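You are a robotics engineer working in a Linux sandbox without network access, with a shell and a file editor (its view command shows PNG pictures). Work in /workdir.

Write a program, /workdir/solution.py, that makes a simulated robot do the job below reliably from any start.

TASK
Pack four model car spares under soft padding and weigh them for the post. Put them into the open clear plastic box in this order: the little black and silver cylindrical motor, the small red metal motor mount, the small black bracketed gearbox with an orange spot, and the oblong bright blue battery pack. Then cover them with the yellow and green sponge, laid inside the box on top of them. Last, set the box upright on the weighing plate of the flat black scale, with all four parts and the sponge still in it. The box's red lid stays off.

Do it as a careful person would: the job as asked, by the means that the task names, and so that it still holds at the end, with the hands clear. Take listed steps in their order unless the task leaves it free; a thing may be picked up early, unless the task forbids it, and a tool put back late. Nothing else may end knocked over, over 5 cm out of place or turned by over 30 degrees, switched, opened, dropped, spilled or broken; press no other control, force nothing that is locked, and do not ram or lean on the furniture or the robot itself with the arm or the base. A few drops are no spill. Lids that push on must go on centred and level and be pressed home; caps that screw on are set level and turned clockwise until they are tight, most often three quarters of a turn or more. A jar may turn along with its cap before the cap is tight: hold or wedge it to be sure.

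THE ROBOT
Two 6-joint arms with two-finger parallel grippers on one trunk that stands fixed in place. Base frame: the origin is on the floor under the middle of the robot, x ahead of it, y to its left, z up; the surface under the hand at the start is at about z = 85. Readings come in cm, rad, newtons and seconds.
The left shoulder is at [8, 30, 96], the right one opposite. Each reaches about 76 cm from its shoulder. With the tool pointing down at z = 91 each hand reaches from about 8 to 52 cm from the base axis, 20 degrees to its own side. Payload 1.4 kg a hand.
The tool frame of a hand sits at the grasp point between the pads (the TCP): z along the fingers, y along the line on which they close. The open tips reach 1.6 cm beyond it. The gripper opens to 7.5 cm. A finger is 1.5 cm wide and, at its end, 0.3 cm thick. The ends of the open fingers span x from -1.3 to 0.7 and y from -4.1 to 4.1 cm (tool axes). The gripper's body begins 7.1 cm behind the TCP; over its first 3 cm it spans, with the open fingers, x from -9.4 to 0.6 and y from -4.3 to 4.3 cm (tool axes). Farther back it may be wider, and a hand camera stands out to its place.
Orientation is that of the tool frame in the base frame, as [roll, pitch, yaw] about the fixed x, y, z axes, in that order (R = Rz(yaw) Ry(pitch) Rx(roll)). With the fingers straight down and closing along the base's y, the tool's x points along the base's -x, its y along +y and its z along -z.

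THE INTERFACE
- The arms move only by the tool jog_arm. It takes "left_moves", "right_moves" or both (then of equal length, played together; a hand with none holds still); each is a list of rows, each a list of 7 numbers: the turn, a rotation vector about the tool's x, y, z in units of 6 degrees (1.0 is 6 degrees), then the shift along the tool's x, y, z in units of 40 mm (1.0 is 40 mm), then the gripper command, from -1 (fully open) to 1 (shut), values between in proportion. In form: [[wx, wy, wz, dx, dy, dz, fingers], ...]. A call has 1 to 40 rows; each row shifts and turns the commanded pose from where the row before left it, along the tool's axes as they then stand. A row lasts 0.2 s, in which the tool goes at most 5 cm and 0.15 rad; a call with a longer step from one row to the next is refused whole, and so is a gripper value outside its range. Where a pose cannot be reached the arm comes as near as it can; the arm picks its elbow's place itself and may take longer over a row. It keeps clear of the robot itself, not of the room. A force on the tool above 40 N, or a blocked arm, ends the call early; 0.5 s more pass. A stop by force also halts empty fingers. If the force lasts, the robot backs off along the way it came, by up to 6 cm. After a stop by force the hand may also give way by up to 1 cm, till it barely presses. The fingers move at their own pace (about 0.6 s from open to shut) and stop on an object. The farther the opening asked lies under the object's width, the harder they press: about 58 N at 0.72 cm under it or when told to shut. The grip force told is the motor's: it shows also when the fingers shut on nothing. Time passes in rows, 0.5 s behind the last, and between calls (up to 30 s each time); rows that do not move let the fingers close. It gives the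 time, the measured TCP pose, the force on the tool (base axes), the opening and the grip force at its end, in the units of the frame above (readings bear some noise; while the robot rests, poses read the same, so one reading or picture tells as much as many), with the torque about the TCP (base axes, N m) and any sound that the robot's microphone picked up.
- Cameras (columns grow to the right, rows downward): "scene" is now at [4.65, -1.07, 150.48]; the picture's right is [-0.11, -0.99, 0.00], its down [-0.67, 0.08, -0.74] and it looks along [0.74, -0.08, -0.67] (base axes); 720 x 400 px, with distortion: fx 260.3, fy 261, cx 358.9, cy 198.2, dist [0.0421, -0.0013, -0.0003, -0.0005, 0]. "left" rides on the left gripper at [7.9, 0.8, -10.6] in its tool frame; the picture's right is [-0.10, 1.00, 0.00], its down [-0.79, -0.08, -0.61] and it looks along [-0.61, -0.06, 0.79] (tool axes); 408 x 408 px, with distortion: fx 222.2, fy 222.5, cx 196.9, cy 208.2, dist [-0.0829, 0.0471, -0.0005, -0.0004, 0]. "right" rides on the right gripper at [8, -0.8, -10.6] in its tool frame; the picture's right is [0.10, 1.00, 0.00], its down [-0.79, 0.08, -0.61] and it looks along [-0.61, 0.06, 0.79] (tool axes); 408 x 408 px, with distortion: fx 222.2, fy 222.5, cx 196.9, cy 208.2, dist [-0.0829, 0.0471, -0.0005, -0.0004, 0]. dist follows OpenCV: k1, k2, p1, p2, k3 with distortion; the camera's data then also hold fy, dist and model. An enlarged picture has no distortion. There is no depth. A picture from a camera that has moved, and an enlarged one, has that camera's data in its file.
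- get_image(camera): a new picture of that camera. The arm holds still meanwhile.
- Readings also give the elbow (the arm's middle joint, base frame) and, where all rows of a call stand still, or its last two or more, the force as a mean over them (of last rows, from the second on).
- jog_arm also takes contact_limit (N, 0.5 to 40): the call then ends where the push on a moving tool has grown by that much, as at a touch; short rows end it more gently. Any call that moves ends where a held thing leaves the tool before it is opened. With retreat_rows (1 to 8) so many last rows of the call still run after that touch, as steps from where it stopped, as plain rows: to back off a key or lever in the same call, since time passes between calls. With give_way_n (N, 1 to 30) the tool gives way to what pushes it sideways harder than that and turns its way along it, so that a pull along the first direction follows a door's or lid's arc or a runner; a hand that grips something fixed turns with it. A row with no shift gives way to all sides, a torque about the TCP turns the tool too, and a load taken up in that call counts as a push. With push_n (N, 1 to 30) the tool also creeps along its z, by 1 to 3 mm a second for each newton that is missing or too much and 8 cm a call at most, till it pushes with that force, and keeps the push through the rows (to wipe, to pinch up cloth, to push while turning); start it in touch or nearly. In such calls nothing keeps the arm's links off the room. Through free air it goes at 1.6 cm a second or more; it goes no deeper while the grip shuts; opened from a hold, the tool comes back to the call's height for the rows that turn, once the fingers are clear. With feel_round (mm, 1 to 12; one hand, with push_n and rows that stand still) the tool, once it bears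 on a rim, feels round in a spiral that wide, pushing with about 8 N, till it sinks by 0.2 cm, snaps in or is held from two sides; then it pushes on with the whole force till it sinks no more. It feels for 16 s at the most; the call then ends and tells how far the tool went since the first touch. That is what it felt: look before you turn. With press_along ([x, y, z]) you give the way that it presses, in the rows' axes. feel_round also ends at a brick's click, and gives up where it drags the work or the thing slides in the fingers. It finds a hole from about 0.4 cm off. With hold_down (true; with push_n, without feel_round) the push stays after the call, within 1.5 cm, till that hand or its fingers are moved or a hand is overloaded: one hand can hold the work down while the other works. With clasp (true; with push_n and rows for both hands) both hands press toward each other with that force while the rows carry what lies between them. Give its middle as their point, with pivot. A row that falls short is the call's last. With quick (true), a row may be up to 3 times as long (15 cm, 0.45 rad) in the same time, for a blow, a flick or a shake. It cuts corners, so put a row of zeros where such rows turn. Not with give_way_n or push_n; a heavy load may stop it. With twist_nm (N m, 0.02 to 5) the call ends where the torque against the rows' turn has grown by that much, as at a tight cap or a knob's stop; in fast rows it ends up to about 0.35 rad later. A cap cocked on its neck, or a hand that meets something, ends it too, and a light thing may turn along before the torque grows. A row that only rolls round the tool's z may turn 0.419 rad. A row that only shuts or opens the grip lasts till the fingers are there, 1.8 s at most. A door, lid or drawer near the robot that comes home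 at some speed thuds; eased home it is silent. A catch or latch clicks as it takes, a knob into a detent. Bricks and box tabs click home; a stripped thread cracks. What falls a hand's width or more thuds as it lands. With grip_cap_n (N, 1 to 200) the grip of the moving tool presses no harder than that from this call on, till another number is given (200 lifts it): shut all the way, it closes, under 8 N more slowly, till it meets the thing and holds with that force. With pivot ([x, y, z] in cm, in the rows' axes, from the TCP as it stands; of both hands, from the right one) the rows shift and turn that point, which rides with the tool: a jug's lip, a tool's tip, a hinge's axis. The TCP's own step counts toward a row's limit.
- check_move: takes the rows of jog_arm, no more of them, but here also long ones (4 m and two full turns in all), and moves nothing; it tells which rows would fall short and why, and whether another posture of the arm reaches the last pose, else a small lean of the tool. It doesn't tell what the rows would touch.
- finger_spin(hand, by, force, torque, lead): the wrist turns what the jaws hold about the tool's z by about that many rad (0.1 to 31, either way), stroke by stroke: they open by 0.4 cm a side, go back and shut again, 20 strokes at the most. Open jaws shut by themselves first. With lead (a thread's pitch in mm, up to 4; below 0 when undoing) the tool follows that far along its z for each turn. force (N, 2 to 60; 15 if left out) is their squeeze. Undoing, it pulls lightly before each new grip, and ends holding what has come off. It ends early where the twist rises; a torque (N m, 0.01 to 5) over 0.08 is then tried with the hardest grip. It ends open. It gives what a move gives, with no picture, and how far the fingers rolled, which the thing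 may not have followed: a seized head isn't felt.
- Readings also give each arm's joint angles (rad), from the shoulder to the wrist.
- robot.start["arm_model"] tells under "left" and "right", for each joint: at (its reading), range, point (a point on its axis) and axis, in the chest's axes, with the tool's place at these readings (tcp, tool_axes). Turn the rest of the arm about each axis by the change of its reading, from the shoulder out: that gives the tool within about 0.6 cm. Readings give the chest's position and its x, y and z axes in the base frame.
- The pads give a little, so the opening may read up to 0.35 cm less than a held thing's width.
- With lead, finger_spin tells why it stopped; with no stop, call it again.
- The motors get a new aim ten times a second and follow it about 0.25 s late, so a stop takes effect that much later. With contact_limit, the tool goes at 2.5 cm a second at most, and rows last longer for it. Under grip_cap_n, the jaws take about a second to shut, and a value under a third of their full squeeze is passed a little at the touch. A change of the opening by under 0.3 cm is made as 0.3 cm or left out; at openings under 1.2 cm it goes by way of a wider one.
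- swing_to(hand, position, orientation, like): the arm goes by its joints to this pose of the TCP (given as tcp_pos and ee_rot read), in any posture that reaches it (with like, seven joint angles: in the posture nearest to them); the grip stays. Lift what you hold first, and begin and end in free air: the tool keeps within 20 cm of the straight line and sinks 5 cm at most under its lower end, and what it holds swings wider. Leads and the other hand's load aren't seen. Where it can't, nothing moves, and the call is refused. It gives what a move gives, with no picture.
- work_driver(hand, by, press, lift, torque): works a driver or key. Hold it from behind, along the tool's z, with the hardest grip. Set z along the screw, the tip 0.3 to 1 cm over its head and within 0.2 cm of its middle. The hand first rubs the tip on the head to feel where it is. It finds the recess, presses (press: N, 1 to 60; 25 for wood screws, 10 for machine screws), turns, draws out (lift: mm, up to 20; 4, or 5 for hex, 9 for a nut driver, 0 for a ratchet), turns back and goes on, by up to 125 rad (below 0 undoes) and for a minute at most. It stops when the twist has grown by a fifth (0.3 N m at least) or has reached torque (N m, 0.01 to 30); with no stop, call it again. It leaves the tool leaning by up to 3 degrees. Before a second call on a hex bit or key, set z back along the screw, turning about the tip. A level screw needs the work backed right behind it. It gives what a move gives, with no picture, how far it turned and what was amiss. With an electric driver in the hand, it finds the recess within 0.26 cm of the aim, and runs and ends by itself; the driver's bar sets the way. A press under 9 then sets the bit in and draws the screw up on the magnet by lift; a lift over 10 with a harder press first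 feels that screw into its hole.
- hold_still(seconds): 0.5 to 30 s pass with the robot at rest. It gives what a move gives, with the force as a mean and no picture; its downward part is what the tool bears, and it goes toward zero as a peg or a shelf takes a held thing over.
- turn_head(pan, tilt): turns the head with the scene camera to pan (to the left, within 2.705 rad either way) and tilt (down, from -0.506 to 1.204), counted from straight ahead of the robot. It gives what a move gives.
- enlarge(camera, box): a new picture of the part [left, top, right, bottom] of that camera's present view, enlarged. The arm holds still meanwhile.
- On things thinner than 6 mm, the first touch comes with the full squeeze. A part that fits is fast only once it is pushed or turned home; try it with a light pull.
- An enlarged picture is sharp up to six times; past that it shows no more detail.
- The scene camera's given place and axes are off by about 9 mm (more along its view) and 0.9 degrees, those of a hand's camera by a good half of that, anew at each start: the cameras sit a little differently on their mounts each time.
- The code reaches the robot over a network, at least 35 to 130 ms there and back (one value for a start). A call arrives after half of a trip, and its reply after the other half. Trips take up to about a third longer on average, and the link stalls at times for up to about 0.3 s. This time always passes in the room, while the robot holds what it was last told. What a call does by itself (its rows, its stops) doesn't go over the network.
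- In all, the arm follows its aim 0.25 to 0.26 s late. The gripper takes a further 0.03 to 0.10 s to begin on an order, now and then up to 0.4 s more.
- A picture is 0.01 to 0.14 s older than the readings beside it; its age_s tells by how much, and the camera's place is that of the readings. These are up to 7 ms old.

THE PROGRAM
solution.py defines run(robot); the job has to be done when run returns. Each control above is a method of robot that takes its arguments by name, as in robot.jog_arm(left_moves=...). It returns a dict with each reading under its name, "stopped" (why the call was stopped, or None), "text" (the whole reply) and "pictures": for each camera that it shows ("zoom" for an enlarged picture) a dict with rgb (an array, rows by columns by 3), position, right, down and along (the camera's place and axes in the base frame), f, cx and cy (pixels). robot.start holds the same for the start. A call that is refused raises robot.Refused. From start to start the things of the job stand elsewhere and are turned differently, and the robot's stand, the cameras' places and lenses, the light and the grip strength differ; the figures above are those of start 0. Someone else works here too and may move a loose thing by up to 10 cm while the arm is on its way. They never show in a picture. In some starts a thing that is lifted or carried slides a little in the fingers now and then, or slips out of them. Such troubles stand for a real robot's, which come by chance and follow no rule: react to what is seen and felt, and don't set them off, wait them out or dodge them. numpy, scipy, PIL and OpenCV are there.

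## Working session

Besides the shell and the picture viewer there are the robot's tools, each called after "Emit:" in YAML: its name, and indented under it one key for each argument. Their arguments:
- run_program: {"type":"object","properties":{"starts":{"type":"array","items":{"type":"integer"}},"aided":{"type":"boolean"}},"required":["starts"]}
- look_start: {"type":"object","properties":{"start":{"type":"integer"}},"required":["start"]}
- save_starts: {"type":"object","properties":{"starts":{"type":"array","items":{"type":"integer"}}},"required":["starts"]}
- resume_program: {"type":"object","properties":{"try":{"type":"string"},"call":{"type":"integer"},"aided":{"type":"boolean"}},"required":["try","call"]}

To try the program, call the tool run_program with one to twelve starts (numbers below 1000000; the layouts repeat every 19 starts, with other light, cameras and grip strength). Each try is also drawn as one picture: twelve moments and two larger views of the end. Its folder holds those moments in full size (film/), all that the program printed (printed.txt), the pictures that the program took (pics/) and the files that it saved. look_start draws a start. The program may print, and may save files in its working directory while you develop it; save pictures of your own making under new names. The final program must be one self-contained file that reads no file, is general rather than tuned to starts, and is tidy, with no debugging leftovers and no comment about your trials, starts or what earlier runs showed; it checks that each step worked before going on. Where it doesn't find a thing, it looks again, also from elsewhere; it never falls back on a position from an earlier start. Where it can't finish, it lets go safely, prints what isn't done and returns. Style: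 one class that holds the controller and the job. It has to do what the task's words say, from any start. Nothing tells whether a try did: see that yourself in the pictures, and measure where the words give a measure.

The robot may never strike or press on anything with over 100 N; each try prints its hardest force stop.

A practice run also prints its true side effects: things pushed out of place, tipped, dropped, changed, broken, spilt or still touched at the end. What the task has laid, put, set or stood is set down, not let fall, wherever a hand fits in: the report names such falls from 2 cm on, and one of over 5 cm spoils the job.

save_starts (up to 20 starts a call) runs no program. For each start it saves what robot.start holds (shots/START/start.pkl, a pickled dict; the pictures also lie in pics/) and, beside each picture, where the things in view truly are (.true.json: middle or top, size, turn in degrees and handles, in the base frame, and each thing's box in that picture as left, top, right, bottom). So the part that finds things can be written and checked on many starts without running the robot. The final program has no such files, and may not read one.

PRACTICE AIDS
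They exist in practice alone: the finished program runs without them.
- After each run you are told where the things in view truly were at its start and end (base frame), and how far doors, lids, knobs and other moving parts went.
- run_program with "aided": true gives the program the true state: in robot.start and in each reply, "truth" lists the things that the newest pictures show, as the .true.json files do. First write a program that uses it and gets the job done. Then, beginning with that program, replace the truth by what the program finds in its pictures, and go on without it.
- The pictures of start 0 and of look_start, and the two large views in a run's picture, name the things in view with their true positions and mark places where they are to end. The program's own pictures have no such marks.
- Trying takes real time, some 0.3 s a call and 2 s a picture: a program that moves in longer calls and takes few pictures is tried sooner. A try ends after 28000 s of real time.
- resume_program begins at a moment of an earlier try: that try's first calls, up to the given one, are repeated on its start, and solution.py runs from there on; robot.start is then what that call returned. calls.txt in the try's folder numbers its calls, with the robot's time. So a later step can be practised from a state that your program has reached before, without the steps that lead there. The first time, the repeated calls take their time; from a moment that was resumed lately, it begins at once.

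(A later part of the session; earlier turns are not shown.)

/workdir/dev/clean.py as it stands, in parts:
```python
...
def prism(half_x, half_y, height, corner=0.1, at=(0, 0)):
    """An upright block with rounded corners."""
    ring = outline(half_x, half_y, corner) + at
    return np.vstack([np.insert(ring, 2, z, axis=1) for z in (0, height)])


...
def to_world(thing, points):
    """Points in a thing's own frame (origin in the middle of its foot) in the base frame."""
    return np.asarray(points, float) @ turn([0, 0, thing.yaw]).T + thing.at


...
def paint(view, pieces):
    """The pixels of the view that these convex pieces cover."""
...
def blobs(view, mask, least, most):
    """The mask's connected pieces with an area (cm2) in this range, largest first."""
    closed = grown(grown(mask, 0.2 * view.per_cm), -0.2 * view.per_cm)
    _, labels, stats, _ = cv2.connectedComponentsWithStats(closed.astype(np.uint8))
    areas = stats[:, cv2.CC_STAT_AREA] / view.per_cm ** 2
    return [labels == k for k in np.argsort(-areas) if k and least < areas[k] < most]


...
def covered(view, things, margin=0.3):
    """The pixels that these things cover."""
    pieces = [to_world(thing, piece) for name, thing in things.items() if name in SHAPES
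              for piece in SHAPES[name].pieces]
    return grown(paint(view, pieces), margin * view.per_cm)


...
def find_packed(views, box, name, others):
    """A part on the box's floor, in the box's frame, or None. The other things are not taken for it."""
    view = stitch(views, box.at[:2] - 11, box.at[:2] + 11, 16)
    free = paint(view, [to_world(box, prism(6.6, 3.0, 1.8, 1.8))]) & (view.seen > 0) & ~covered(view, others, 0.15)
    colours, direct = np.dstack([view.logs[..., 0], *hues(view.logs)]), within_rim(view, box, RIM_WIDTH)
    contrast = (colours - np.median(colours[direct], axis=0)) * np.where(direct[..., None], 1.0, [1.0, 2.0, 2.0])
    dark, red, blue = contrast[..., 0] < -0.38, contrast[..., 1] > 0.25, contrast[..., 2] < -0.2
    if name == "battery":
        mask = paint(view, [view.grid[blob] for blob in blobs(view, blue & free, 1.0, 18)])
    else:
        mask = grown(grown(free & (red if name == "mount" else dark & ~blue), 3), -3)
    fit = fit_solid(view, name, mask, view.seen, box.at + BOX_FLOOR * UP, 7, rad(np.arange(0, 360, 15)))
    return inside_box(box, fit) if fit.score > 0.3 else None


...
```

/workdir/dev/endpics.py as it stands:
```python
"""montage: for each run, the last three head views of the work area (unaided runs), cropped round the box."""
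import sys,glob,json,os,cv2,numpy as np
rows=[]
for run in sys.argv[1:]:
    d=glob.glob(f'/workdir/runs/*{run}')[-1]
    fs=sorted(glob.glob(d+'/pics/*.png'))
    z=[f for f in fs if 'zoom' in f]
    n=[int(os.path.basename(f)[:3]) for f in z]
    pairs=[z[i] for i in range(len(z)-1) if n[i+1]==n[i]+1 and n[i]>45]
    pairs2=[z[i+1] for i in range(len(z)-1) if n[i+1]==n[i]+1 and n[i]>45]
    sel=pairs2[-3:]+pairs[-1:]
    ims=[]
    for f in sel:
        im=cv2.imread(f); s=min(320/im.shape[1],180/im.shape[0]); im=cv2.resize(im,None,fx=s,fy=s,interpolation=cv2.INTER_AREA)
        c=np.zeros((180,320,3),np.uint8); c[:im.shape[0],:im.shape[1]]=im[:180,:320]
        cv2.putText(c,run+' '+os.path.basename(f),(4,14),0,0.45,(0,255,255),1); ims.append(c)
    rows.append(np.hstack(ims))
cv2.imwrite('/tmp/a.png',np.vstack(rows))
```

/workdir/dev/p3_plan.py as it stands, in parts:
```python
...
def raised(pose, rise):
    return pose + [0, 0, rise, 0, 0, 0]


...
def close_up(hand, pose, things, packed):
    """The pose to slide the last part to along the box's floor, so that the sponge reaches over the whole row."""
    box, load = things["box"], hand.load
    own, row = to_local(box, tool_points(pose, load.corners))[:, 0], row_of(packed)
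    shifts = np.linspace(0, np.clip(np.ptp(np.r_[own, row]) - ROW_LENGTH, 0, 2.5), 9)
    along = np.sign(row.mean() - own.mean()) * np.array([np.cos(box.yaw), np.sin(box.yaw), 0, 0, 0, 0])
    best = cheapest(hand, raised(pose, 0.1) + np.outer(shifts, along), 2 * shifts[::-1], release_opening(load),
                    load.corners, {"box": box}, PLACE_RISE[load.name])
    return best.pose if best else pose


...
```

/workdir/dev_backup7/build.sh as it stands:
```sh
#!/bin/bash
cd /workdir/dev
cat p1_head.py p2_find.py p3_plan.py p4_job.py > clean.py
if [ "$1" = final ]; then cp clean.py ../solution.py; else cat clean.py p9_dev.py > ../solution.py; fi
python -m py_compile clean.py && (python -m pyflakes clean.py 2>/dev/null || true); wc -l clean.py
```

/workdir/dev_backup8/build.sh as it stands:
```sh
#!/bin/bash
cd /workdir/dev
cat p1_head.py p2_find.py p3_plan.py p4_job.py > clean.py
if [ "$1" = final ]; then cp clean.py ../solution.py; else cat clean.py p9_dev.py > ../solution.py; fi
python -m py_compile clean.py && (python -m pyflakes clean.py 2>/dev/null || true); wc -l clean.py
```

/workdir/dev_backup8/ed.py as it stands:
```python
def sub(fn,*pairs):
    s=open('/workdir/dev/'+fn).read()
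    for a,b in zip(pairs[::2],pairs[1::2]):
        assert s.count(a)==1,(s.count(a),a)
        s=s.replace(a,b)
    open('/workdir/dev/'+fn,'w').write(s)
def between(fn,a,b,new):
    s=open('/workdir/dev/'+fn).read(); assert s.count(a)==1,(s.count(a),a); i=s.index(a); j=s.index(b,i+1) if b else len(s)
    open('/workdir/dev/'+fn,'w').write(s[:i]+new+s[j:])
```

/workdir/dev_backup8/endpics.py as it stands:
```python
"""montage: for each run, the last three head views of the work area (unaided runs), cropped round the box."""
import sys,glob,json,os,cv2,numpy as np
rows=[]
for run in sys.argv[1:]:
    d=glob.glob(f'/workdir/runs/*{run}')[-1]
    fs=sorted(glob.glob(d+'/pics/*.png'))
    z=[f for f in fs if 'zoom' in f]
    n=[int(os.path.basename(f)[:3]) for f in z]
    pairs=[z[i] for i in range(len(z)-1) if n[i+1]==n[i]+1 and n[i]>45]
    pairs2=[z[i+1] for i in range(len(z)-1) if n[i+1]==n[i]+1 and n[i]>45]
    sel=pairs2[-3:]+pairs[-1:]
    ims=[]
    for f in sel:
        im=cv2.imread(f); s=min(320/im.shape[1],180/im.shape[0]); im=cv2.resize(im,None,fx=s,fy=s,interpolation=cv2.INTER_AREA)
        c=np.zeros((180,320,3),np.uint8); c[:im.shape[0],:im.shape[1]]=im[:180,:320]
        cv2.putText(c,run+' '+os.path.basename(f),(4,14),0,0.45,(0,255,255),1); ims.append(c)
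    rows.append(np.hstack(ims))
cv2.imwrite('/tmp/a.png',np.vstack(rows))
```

```bash
cd /workdir/dev; python3 - <<'E'
from ed import *
sub('p2_find.py',
'''    """A part on the box's floor, in the box's frame, or None. The other things are not taken for it."""''',
'''    """A part on the box's floor, in the box's frame, or None. Other parts of like colour are not taken for it."""''',
'''    free = paint(view, [to_world(box, prism(6.6, 3.0, 1.8, 1.8))]) & (view.seen > 0) & ~covered(view, others, 0.15)
''','''    floor = paint(view, [to_world(box, prism(6.6, 3.0, 1.8, 1.8))]) & (view.seen > 0)
''',
'''blobs(view, blue & free, 1.0, 18)])
    else:
''','''blobs(view, blue & floor, 1.0, 18)])
    else:
        free = floor & ~covered(view, others, 0.15)
''')
sub('p3_plan.py','raised(pose, 0.1) + np.outer','raised(pose, 0.4) + np.outer')
E
./build.sh; awk 'length>120' clean.py
```

```text
1595 clean.py
```

Emit:
run_program:
  starts: [283,292,267,271,273,278,299,318]
  aided: true

```text
start 283: the program ran to its end; ended at 384 s after 225 calls; force stops 0; side effects: none; picture: runs/036_start283/film.png
truly, at the start (base frame, cm): brushless motor middle [46.4, 8.4, 85.8], turned -74.0 degrees; food box middle [43.5, -6.7, 88.0], turned 90.0 degrees; motor mount middle [53.2, 6.7, 85.5], turned 178.0 degrees; small bracketed gearbox middle [63.1, 12.4, 85.6], turned 101.0 degrees; small battery pack middle [41.9, 16.9, 85.5], turned -99.0 degrees; sponge middle [52.3, -27.2, 86.6]; scale pan top [59.2, -5.0, 86.8], turned 90.0 degrees; scale middle [61.0, -5.0, 85.9], turned 90.0 degrees; scale tare button middle [69.6, 0.5, 86.9], slid to -0.0 (shut 0.0, open 0.2); front right wheel middle [73.1, -58.0, 96.6], turned to -0.0 degrees (shut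 0.0, open 360.0); light kit lead middle [74.3, -58.5, 85.9], turned -90.0 degrees
truly, at the end (base frame, cm): brushless motor middle [59.9, -1.5, 88.0], turned -81.0 degrees; food box middle [59.5, -4.9, 89.8], turned 90.0 degrees; motor mount middle [61.4, -4.8, 87.7], turned -91.0 degrees; small bracketed gearbox middle [58.6, -4.2, 87.8], turned 101.0 degrees; small battery pack middle [59.6, -7.1, 87.7], turned -3.0 degrees; sponge middle [59.4, -4.5, 90.1]; scale pan top [59.2, -5.0, 86.8], turned 90.0 degrees
truly, parts that move: scale tare button slides from 0 (shut) to 2 (open) mm: -0 at the start, -0 to -0 on the way, -0 at the end; front right wheel turns from 0 (shut) to 360 (open) degrees: -0 at the start, -0 to -0 on the way, -0 at the end; throttle stick turns from 0 (shut) to 25 (open) degrees: 0 at the start, 0 to 0 on the way, 0 at the end; front left wheel turns from 0 (shut) to 360 (open) degrees: -0 at the start, -0 to -0 on the way, -0 at the end; battery strap turns from 0 (shut) to 180 (open) degrees: 180 at the start, 180 to 180 on the way, 180 at the end; steering tie rod turns from 0 (shut) to 30 (open) degrees: -0 at the start, -0 to -0 on the way, -0 at the end; left steering knuckle turns from 0 (shut) to 28 (open) degrees: 0 at the start, 0 to 0 on the way, 0 at the end; radio power switch slides from 0 (shut) to 10 (open) mm: 0 at the start, 0 to 0 on the way, 0 at the end

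start 292: the program ran to its end; ended at 377 s after 216 calls; force stops 0; side effects: none; picture: runs/036_start292/film.png
truly, at the start (base frame, cm): brushless motor middle [39.0, 5.5, 85.8], turned 114.0 degrees; food box middle [42.2, -9.9, 88.0], turned -96.0 degrees; motor mount middle [52.6, 3.0, 85.5], turned 70.0 degrees; small bracketed gearbox middle [62.9, 2.8, 85.6], turned 93.0 degrees; small battery pack middle [43.7, 2.3, 85.5], turned -69.0 degrees; sponge middle [45.3, -25.7, 86.6]; scale pan top [59.2, -10.0, 86.8], turned 90.0 degrees; scale middle [61.0, -10.0, 85.9], turned 90.0 degrees
truly, at the end (base frame, cm): brushless motor middle [59.9, -5.9, 88.0], turned 100.0 degrees; food box middle [59.4, -9.5, 89.8], turned -90.0 degrees; motor mount middle [61.6, -9.3, 87.7], turned 89.0 degrees; small bracketed gearbox middle [58.8, -8.4, 87.8], turned 93.0 degrees; small battery pack middle [60.0, -11.7, 87.7], turned -7.0 degrees; sponge middle [59.5, -9.2, 90.1]; scale pan top [59.2, -10.0, 86.8], turned 90.0 degrees
truly, parts that move: scale tare button slides from 0 (shut) to 2 (open) mm: -0 at the start, -0 to -0 on the way, -0 at the end; throttle stick turns from 0 (shut) to 25 (open) degrees: 0 at the start, 0 to 0 on the way, 0 at the end; radio power switch slides from 0 (shut) to 10 (open) mm: 0 at the start, 0 to 0 on the way, 0 at the end; front right wheel turns from 0 (shut) to 360 (open) degrees: -0 at the start, -0 to -0 on the way, -0 at the end; steering stick turns from 0 (shut) to 25 (open) degrees: -0 at the start, -0 to -0 on the way, -0 at the end; battery strap turns from 0 (shut) to 180 (open) degrees: 180 at the start, 180 to 180 on the way, 180 at the end

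start 267: the program ran to its end; ended at 409 s after 238 calls; force stops 0; side effects: none; picture: runs/036_start267/film.png
truly, at the start (base frame, cm): brushless motor middle [49.7, 31.8, 85.8], turned 88.0 degrees; food box middle [51.8, 6.4, 88.0], turned -89.0 degrees; motor mount middle [68.2, 17.6, 85.5], turned 68.0 degrees; small bracketed gearbox middle [62.7, 18.4, 85.6], turned -153.0 degrees; small battery pack middle [58.1, 31.3, 85.5], turned -63.0 degrees; sponge middle [59.7, -24.6, 86.6]; scale pan top [69.2, 5.0, 86.8], turned 90.0 degrees
truly, at the end (base frame, cm): food box middle [69.3, 4.9, 89.8], turned -92.0 degrees; small battery pack middle [69.2, 2.7, 87.7], turned -4.0 degrees; sponge middle [69.3, 5.0, 90.1]; scale pan top [69.2, 5.0, 86.8], turned 90.0 degrees
truly, parts that move: scale tare button slides from 0 (shut) to 2 (open) mm: -0 at the start, -0 to -0 on the way, -0 at the end; front right wheel turns from 0 (shut) to 360 (open) degrees: -0 at the start, -0 to -0 on the way, -0 at the end; front left wheel turns from 0 (shut) to 360 (open) degrees: -0 at the start, -0 to -0 on the way, -0 at the end; battery strap turns from 0 (shut) to 180 (open) degrees: 180 at the start, 180 to 180 on the way, 180 at the end; rear right wheel turns from 0 (shut) to 360 (open) degrees: -0 at the start, -0 to -0 on the way, -0 at the end; steering tie rod turns from 0 (shut) to 30 (open) degrees: -0 at the start, -0 to -0 on the way, -0 at the end; radio power switch slides from 0 (shut) to 10 (open) mm: 0 at the start, 0 to 0 on the way, 0 at the end; steering stick turns from 0 (shut) to 25 (open) degrees: -0 at the start, -0 to -0 on the way, -0 at the end

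start 271: the program ran to its end; ended at 368 s after 199 calls; force stops 0; side effects: none; picture: runs/036_start271/film.png
truly, at the start (base frame, cm): brushless motor middle [40.2, 18.0, 85.8], turned 135.0 degrees; food box middle [45.0, -5.0, 88.0], turned -90.0 degrees; motor mount middle [49.1, 12.8, 85.5], turned -2.0 degrees; small bracketed gearbox middle [64.9, 19.0, 85.6], turned -3.0 degrees; small battery pack middle [46.2, 8.0, 85.5], turned -156.0 degrees; sponge middle [52.8, -29.3, 86.6]; scale pan top [59.2, -5.0, 86.8], turned 90.0 degrees; scale middle [61.0, -5.0, 85.9], turned 90.0 degrees; scale tare button middle [69.6, 0.5, 86.9], slid to -0.0 (shut 0.0, open 0.2); front right wheel middle [73.1, -58.0, 96.6], turned to -0.0 degrees (shut 0.0, open 360.0)
truly, at the end (base frame, cm): brushless motor middle [59.7, -1.4, 88.0], turned 101.0 degrees; food box middle [59.2, -4.7, 89.8], turned -90.0 degrees; motor mount middle [61.2, -4.1, 87.7], turned 88.0 degrees; small bracketed gearbox middle [58.5, -3.1, 87.8], turned 4.0 degrees; small battery pack middle [59.6, -6.1, 87.7], turned 170.0 degrees; sponge middle [59.5, -3.8, 90.2]
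truly, parts that move: scale tare button slides from 0 (shut) to 2 (open) mm: -0 at the start, -0 to -0 on the way, -0 at the end; front right wheel turns from 0 (shut) to 360 (open) degrees: -0 at the start, -0 to -0 on the way, -0 at the end; throttle stick turns from 0 (shut) to 25 (open) degrees: 0 at the start, 0 to 0 on the way, 0 at the end; radio power switch slides from 0 (shut) to 10 (open) mm: 0 at the start, 0 to 0 on the way, 0 at the end; front left wheel turns from 0 (shut) to 360 (open) degrees: -0 at the start, -0 to -0 on the way, -0 at the end; battery strap turns from 0 (shut) to 180 (open) degrees: 180 at the start, 180 to 180 on the way, 180 at the end; steering tie rod turns from 0 (shut) to 30 (open) degrees: -0 at the start, -0 to -0 on the way, -0 at the end; steering stick turns from 0 (shut) to 25 (open) degrees: -0 at the start, -0 to -0 on the way, -0 at the end

start 273: the program ran to its end; ended at 368 s after 214 calls; force stops 0; side effects: none; picture: runs/036_start273/film.png
truly, at the start (base frame, cm): brushless motor middle [39.0, 5.5, 85.8], turned 114.0 degrees; food box middle [42.2, -9.9, 88.0], turned -96.0 degrees; motor mount middle [52.6, 3.0, 85.5], turned 70.0 degrees; small bracketed gearbox middle [62.9, 2.8, 85.6], turned 93.0 degrees; small battery pack middle [43.7, 2.3, 85.5], turned -69.0 degrees; sponge middle [45.3, -25.7, 86.6]; scale pan top [59.2, -10.0, 86.8], turned 90.0 degrees; scale middle [61.0, -10.0, 85.9], turned 90.0 degrees
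truly, at the end (base frame, cm): brushless motor middle [59.9, -6.2, 88.0], turned 97.0 degrees; food box middle [59.3, -9.6, 89.8], turned -90.0 degrees; motor mount middle [61.6, -9.6, 87.7], turned 90.0 degrees; small bracketed gearbox middle [58.7, -8.6, 87.8], turned 96.0 degrees; small battery pack middle [59.8, -11.8, 87.7], turned -4.0 degrees; sponge middle [59.4, -9.5, 90.1]; scale pan top [59.2, -10.0, 86.8], turned 90.0 degrees
truly, parts that move: scale tare button slides from 0 (shut) to 2 (open) mm: -0 at the start, -0 to -0 on the way, -0 at the end; throttle stick turns from 0 (shut) to 25 (open) degrees: 0 at the start, 0 to 0 on the way, 0 at the end; front right wheel turns from 0 (shut) to 360 (open) degrees: -0 at the start, -0 to -0 on the way, -0 at the end; battery strap turns from 0 (shut) to 180 (open) degrees: 180 at the start, 180 to 180 on the way, 180 at the end; front left wheel turns from 0 (shut) to 360 (open) degrees: -0 at the start, -0 to -0 on the way, -0 at the end; radio power switch slides from 0 (shut) to 10 (open) mm: 0 at the start, 0 to 0 on the way, 0 at the end; steering stick turns from 0 (shut) to 25 (open) degrees: -0 at the start, -0 to -0 on the way, -0 at the end

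start 278: the program ran to its end; ended at 343 s after 196 calls; force stops 0; side effects: none; picture: runs/036_start278/film.png
truly, at the start (base frame, cm): brushless motor middle [48.3, 22.8, 85.8], turned -52.0 degrees; food box middle [45.0, -5.0, 88.0], turned -90.0 degrees; motor mount middle [42.4, 15.9, 85.5], turned -90.0 degrees; small bracketed gearbox middle [56.0, 21.8, 85.6], turned -77.0 degrees; small battery pack middle [42.8, 22.3, 85.5], turned -126.0 degrees; sponge middle [50.9, -28.2, 86.6]; scale pan top [59.2, -5.0, 86.8], turned 90.0 degrees; scale middle [61.0, -5.0, 85.9], turned 90.0 degrees; scale tare button middle [69.6, 0.5, 86.9], slid to -0.0 (shut 0.0, open 0.2); front right wheel middle [73.1, -58.0, 96.6], turned to -0.0 degrees (shut 0.0, open 360.0); light kit lead middle [74.3, -58.5, 85.9], turned -90.0 degrees
truly, at the end (base frame, cm): brushless motor middle [59.7, -1.6, 88.0], turned -78.0 degrees; food box middle [59.3, -5.1, 89.8], turned -89.0 degrees; motor mount middle [61.5, -4.3, 87.7], turned -98.0 degrees; small bracketed gearbox middle [58.4, -4.3, 87.8], turned -92.0 degrees; small battery pack middle [59.6, -6.9, 87.7], turned 168.0 degrees; sponge middle [59.3, -4.9, 90.1]; scale pan top [59.2, -5.0, 86.8], turned 90.0 degrees
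truly, parts that move: scale tare button slides from 0 (shut) to 2 (open) mm: -0 at the start, -0 to -0 on the way, -0 at the end; front right wheel turns from 0 (shut) to 360 (open) degrees: -0 at the start, -0 to -0 on the way, -0 at the end; battery strap turns from 0 (shut) to 180 (open) degrees: 180 at the start, 180 to 180 on the way, 180 at the end; front left wheel turns from 0 (shut) to 360 (open) degrees: -0 at the start, -0 to -0 on the way, -0 at the end; steering tie rod turns from 0 (shut) to 30 (open) degrees: -0 at the start, -0 to -0 on the way, -0 at the end; steering servo arm turns from 0 (shut) to 30 (open) degrees: 0 at the start, 0 to 0 on the way, 0 at the end; left steering knuckle turns from 0 (shut) to 28 (open) degrees: 0 at the start, 0 to 0 on the way, 0 at the end; radio power switch slides from 0 (shut) to 10 (open) mm: 0 at the start, 0 to 0 on the way, 0 at the end

start 299: the program ran to its end; ended at 600 s after 309 calls; force stops 0; side effects: none; picture: runs/036_start299/film.png
truly, at the start (base frame, cm): brushless motor middle [43.3, 12.7, 85.8], turned 22.0 degrees; food box middle [54.7, -9.1, 88.0], turned -53.0 degrees; motor mount middle [53.9, 22.7, 85.5], turned -35.0 degrees; small bracketed gearbox middle [47.1, 8.3, 85.6], turned 28.0 degrees; small battery pack middle [47.7, 16.3, 85.5], turned -166.0 degrees; sponge middle [76.7, -24.9, 86.6]; scale pan top [66.6, 3.0, 86.8], turned 135.0 degrees; pickup body shell middle [69.6, 35.0, 88.8], turned -45.0 degrees; scale middle [67.9, 4.2, 85.9], turned 135.0 degrees
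truly, at the end (base frame, cm): food box middle [66.7, 2.6, 89.8], turned -134.0 degrees; small bracketed gearbox middle [66.1, 3.5, 87.8], turned -43.0 degrees; sponge middle [66.8, 3.0, 90.2]; scale pan top [66.6, 3.0, 86.8], turned 135.0 degrees
truly, parts that move: scale tare button slides from 0 (shut) to 2 (open) mm: -0 at the start, -0 to -0 on the way, -0 at the end; throttle stick turns from 0 (shut) to 25 (open) degrees: 0 at the start, 0 to 0 on the way, 0 at the end; radio power switch slides from 0 (shut) to 10 (open) mm: 0 at the start, 0 to 0 on the way, 0 at the end; steering stick turns from 0 (shut) to 25 (open) degrees: -0 at the start, -0 to -0 on the way, -0 at the end; battery box lid turns from 0 (shut) to 105 (open) degrees: -0 at the start, -0 to -0 on the way, -0 at the end; front right wheel turns from 0 (shut) to 360 (open) degrees: -0 at the start, -0 to -0 on the way, -0 at the end

start 318: the program ran to its end; ended at 645 s after 312 calls; force stops 0; side effects: none; picture: runs/036_start318/film.png
truly, at the start (base frame, cm): brushless motor middle [43.3, 12.7, 85.8], turned 22.0 degrees; food box middle [54.7, -9.1, 88.0], turned -53.0 degrees; motor mount middle [53.9, 22.7, 85.5], turned -35.0 degrees; small bracketed gearbox middle [47.1, 8.3, 85.6], turned 28.0 degrees; small battery pack middle [47.7, 16.3, 85.5], turned -166.0 degrees; sponge middle [76.7, -24.9, 86.6]; scale pan top [66.6, 3.0, 86.8], turned 135.0 degrees; pickup body shell middle [69.6, 35.0, 88.8], turned -45.0 degrees; scale tare button middle [70.1, 14.2, 86.9], slid to -0.0 (shut 0.0, open 0.2); scale middle [67.9, 4.2, 85.9], turned 135.0 degrees
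truly, at the end (base frame, cm): brushless motor middle [66.8, 6.0, 88.0], turned -11.0 degrees; food box middle [66.3, 3.1, 89.8], turned -101.0 degrees; small bracketed gearbox middle [64.6, 4.8, 87.8], turned -92.0 degrees; small battery pack middle [65.7, 2.4, 87.7], turned 63.0 degrees; sponge middle [66.7, 3.3, 90.1]; scale pan top [66.6, 3.0, 86.8], turned 135.0 degrees
truly, parts that move: scale tare button slides from 0 (shut) to 2 (open) mm: -0 at the start, -0 to -0 on the way, -0 at the end; throttle stick turns from 0 (shut) to 25 (open) degrees: 0 at the start, 0 to 0 on the way, 0 at the end; radio power switch slides from 0 (shut) to 10 (open) mm: 0 at the start, 0 to 0 on the way, 0 at the end; steering stick turns from 0 (shut) to 25 (open) degrees: -0 at the start, -0 to -0 on the way, -0 at the end; front right wheel turns from 0 (shut) to 360 (open) degrees: -0 at the start, -0 to -0 on the way, -0 at the end; steering tie rod turns from 0 (shut) to 30 (open) degrees: -0 at the start, -0 to -0 on the way, -0 at the end; battery box lid turns from 0 (shut) to 105 (open) degrees: -0 at the start, -0 to -0 on the way, -0 at the end
```

```bash
cd /workdir/dev; python3 cover.py 036 | sed 's/np.float64//g'; python3 sumry.py 036; for s in 283 292 267 271 273 278 299 318; do echo == $s $(awk '/TRANSFER battery/{f=1} /TRANSFER sponge/{if(f==1)f=2} f==1 && /truth|bias/' ../runs/036_start$s/dev.log | grep -o 'box([^)]*)' | tail -2); done; python3 endpics.py 036_start283 036_start267 036_start271 036_start278 036_start299 036_start318
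```

```text
036_start267 100%  79% 100% 100% len 7.8 mid -0.3 z [(86.2), (85.9), (86.0), (85.9)] 88.4
036_start271 100% 100% 100% 100% len 6.9 mid +0.3 z [(86.2), (85.9), (86.0), (85.9)] 88.4
036_start273 100%  90% 100% 100% len 7.6 mid -0.3 z [(86.2), (85.9), (86.0), (85.9)] 88.3
036_start278 100%  98% 100% 100% len 7.7 mid -0.3 z [(86.2), (85.9), (86.0), (85.9)] 88.3
036_start283 100% 100% 100% 100% len 7.7 mid -0.0 z [(86.2), (85.9), (86.0), (85.9)] 88.3
036_start292 100%  97% 100% 100% len 7.9 mid -0.2 z [(86.2), (85.9), (86.0), (85.9)] 88.3
036_start299 100% 100% 100% 100% len 8.4 mid -0.3 z [(86.2), (85.9), (86.0), (85.9)] 88.4
036_start318 100% 100%  98% 100% len 7.9 mid -0.6 z [(86.2), (85.9), (86.0), (85.9)] 88.4
min share: mean 0.95 worst 0.79, under 0.9: 1 of 8
036_start267 407.5 w4.15 (0.00,0.00 y-6 s0.95) box:stop@352 box:PICKFAIL@357 box:descF@392 (-0.01,0.20 y-6 s0.95) 
036_start271 367.0 gea:fp0@191 w4.91 (-0.81,0.49 y-4 s0.90) (-0.79,0.61 y-4 s0.88) 
036_start273 366.6 w4.95 (0.05,0.51 y0 s0.90) (0.21,0.70 y2 s0.90) 
036_start278 342.3 bat:fp0@235 w4.53 (-0.10,0.40 y2 s0.91) (-0.09,0.50 y2 s0.90) 
036_start283 382.6 mot:PICKFAIL@60 w4.96 (-0.30,0.40 y0 s0.92) (-0.20,0.50 y4 s0.89) 
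036_start292 375.9 w4.73 (-0.15,0.49 y0 s0.90) (-0.08,0.60 y0 s0.90) 
036_start299 599.5 mot:fetch@44 mot:PICKFAIL@138 gea:fetch@238 spo:drag@409 spo:reg0@419 spo:reg0@419 spo:fetch@441 w0.68 w4.56 (-0.59,0.25 y-6 s0.94) box:descF@584 (-0.64,0.21 y0 s0.90) 
036_start318 643.6 mot:fetch@46 mot:PICKFAIL@96 mot:fetch@103 gea:moved@313 gea:moved@326 spo:drag@405 spo:moved@414 spo:drag@422 spo:moved@430 spo:fetch@464 spo:reg0@495 spo:reg0@495 spo:reg0@499 spo:reg0@499 w0.66 w4.33 (-0.30,0.09 y0 s0.96) (-0.43,0.13 y-6 s0.93) 
== 283 box(43.50,-6.70,88.00 y89) box(43.50,-6.70,88.00 y90)
== 292 box(42.20,-9.90,88.00 y-96) box(42.40,-9.40,88.00 y-96)
== 267 box(51.80,6.40,88.00 y-89) box(51.80,6.40,88.00 y-89)
== 271 box(45.00,-5.00,88.00 y-90) box(45.00,-5.00,88.00 y-90)
== 273 box(42.20,-9.90,88.00 y-96) box(42.20,-9.90,88.00 y-96)
== 278 box(45.00,-5.00,88.00 y-90) box(45.00,-5.00,88.00 y-90)
== 299 box(56.60,15.90,88.00 y-106) box(56.60,15.90,88.00 y-106)
== 318 box(51.60,-3.10,88.00 y-42) box(51.60,-3.10,88.00 y-42)
```

View /tmp/a.png

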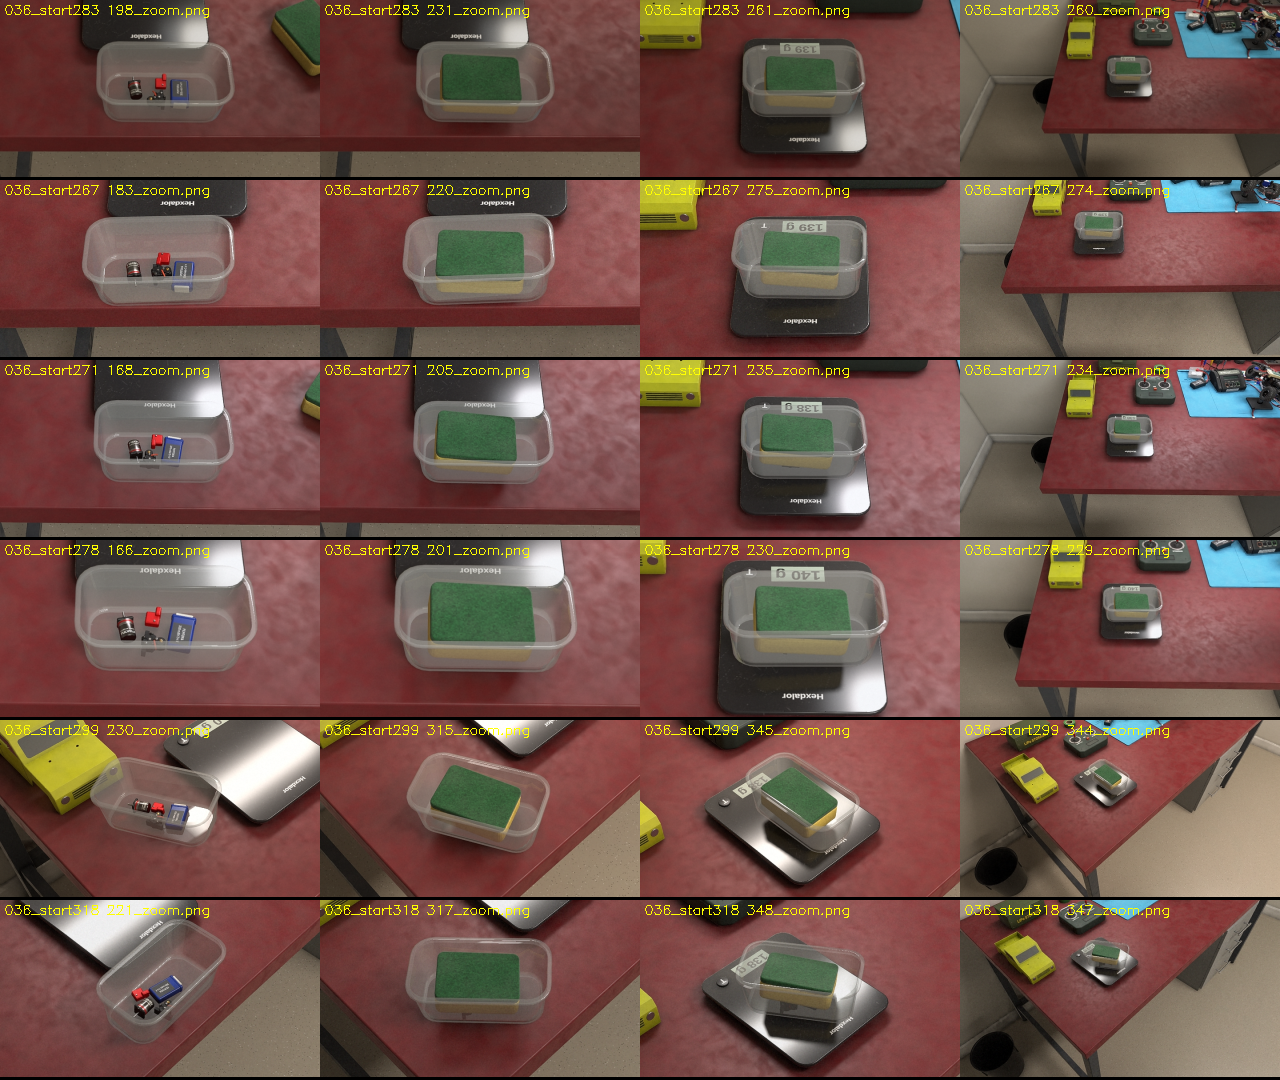

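```bash
cd /workdir/dev; ./build.sh final; cmp clean.py ../solution.py && awk 'length>120' ../solution.py | wc -l; grep -n -i -E "truth|debug|open\(|pickle|imwrite|\.save|trial" ../solution.py; diff ../solution_24of24.py ../solution.py
```

```text
1595 clean.py
0
511c511
<     """A part on the box's floor, in the box's frame, or None. The other things are not taken for it."""
---
>     """A part on the box's floor, in the box's frame, or None. Other parts of like colour are not taken for it."""
513c513
<     free = paint(view, [to_world(box, prism(6.6, 3.0, 1.8, 1.8))]) & (view.seen > 0) & ~covered(view, others, 0.15)
---
>     floor = paint(view, [to_world(box, prism(6.6, 3.0, 1.8, 1.8))]) & (view.seen > 0)
518c518
<         mask = paint(view, [view.grid[blob] for blob in blobs(view, blue & free, 1.0, 18)])
---
>         mask = paint(view, [view.grid[blob] for blob in blobs(view, blue & floor, 1.0, 18)])
519a520
>         free = floor & ~covered(view, others, 0.15)
624a626,629
> def raised(pose, rise):
>     return pose + [0, 0, rise, 0, 0, 0]
> 
> 
647c652
< SLOTS = {"motor": (-3.4, 0.5), "mount": (-0.2, 2.1), "gearbox": (-0.1, -0.8), "battery": (3.5, 0.2)}
---
> SLOTS = {"motor": (-3.4, 0.5), "mount": (-0.2, 1.9), "gearbox": (-0.1, -0.8), "battery": (3.5, 0.2)}
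652c657
< SPONGE_BITE, SPONGE_LEVEL, WALL_BITE, SLACK = 1.6, 2.9, 2.4, 0.6
---
> SPONGE_BITE, SPONGE_LEVEL, WALL_BITE, SLACK, ROW_LENGTH = 1.6, 2.9, 2.4, 0.6, 8.2
784a790,795
> def row_of(packed):
>     """How far along the box the corners of the packed parts lie."""
>     return np.concatenate([to_world(part, prism(*np.divide(SHAPES[name].size, 2)))[:, 0]
>                            for name, part in packed.items()])
> 
> 
796,797c807
<         ends = np.array([to_world(part, piece)[:, 0] for key, part in packed.items()
<                          for piece in [prism(SHAPES[key].size[0] / 2, SHAPES[key].size[1] / 2, 0)]])
---
>         row = row_of(packed)
799c809
<         spots = np.c_[u + np.clip((ends.min() + ends.max()) / 2, -2, 2), 0 * u, np.full(len(u), SPONGE_LEVEL)]
---
>         spots = np.c_[u + np.clip((row.min() + row.max()) / 2, -2, 2), 0 * u, np.full(len(u), SPONGE_LEVEL)]
821a832,842
> def close_up(hand, pose, things, packed):
>     """The pose to slide the last part to along the box's floor, so that the sponge reaches over the whole row."""
>     box, load = things["box"], hand.load
>     own, row = to_local(box, tool_points(pose, load.corners))[:, 0], row_of(packed)
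>     shifts = np.linspace(0, np.clip(np.ptp(np.r_[own, row]) - ROW_LENGTH, 0, 2.5), 9)
>     along = np.sign(row.mean() - own.mean()) * np.array([np.cos(box.yaw), np.sin(box.yaw), 0, 0, 0, 0])
>     best = cheapest(hand, raised(pose, 0.4) + np.outer(shifts, along), 2 * shifts[::-1], release_opening(load),
>                     load.corners, {"box": box}, PLACE_RISE[load.name])
>     return best.pose if best else pose
> 
> 
1000,1003d1020
< def raised(pose, rise):
<     return pose + [0, 0, rise, 0, 0, 0]
< 
< 
1477c1494,1497
<             self.descend(hand, pose, (-0.2,) if load.name == "box" else (3.0, 1.4, 0))
---
>             down = self.descend(hand, pose, (-0.2,) if load.name == "box" else (3.0, 1.4, 0))
>             if down and load.name == PARTS[-1]:
>                 pose = close_up(hand, pose, self.things, self.packed)
>                 self.settle_at(hand, pose, 0.3, 0.4, contact_limit=18)
```

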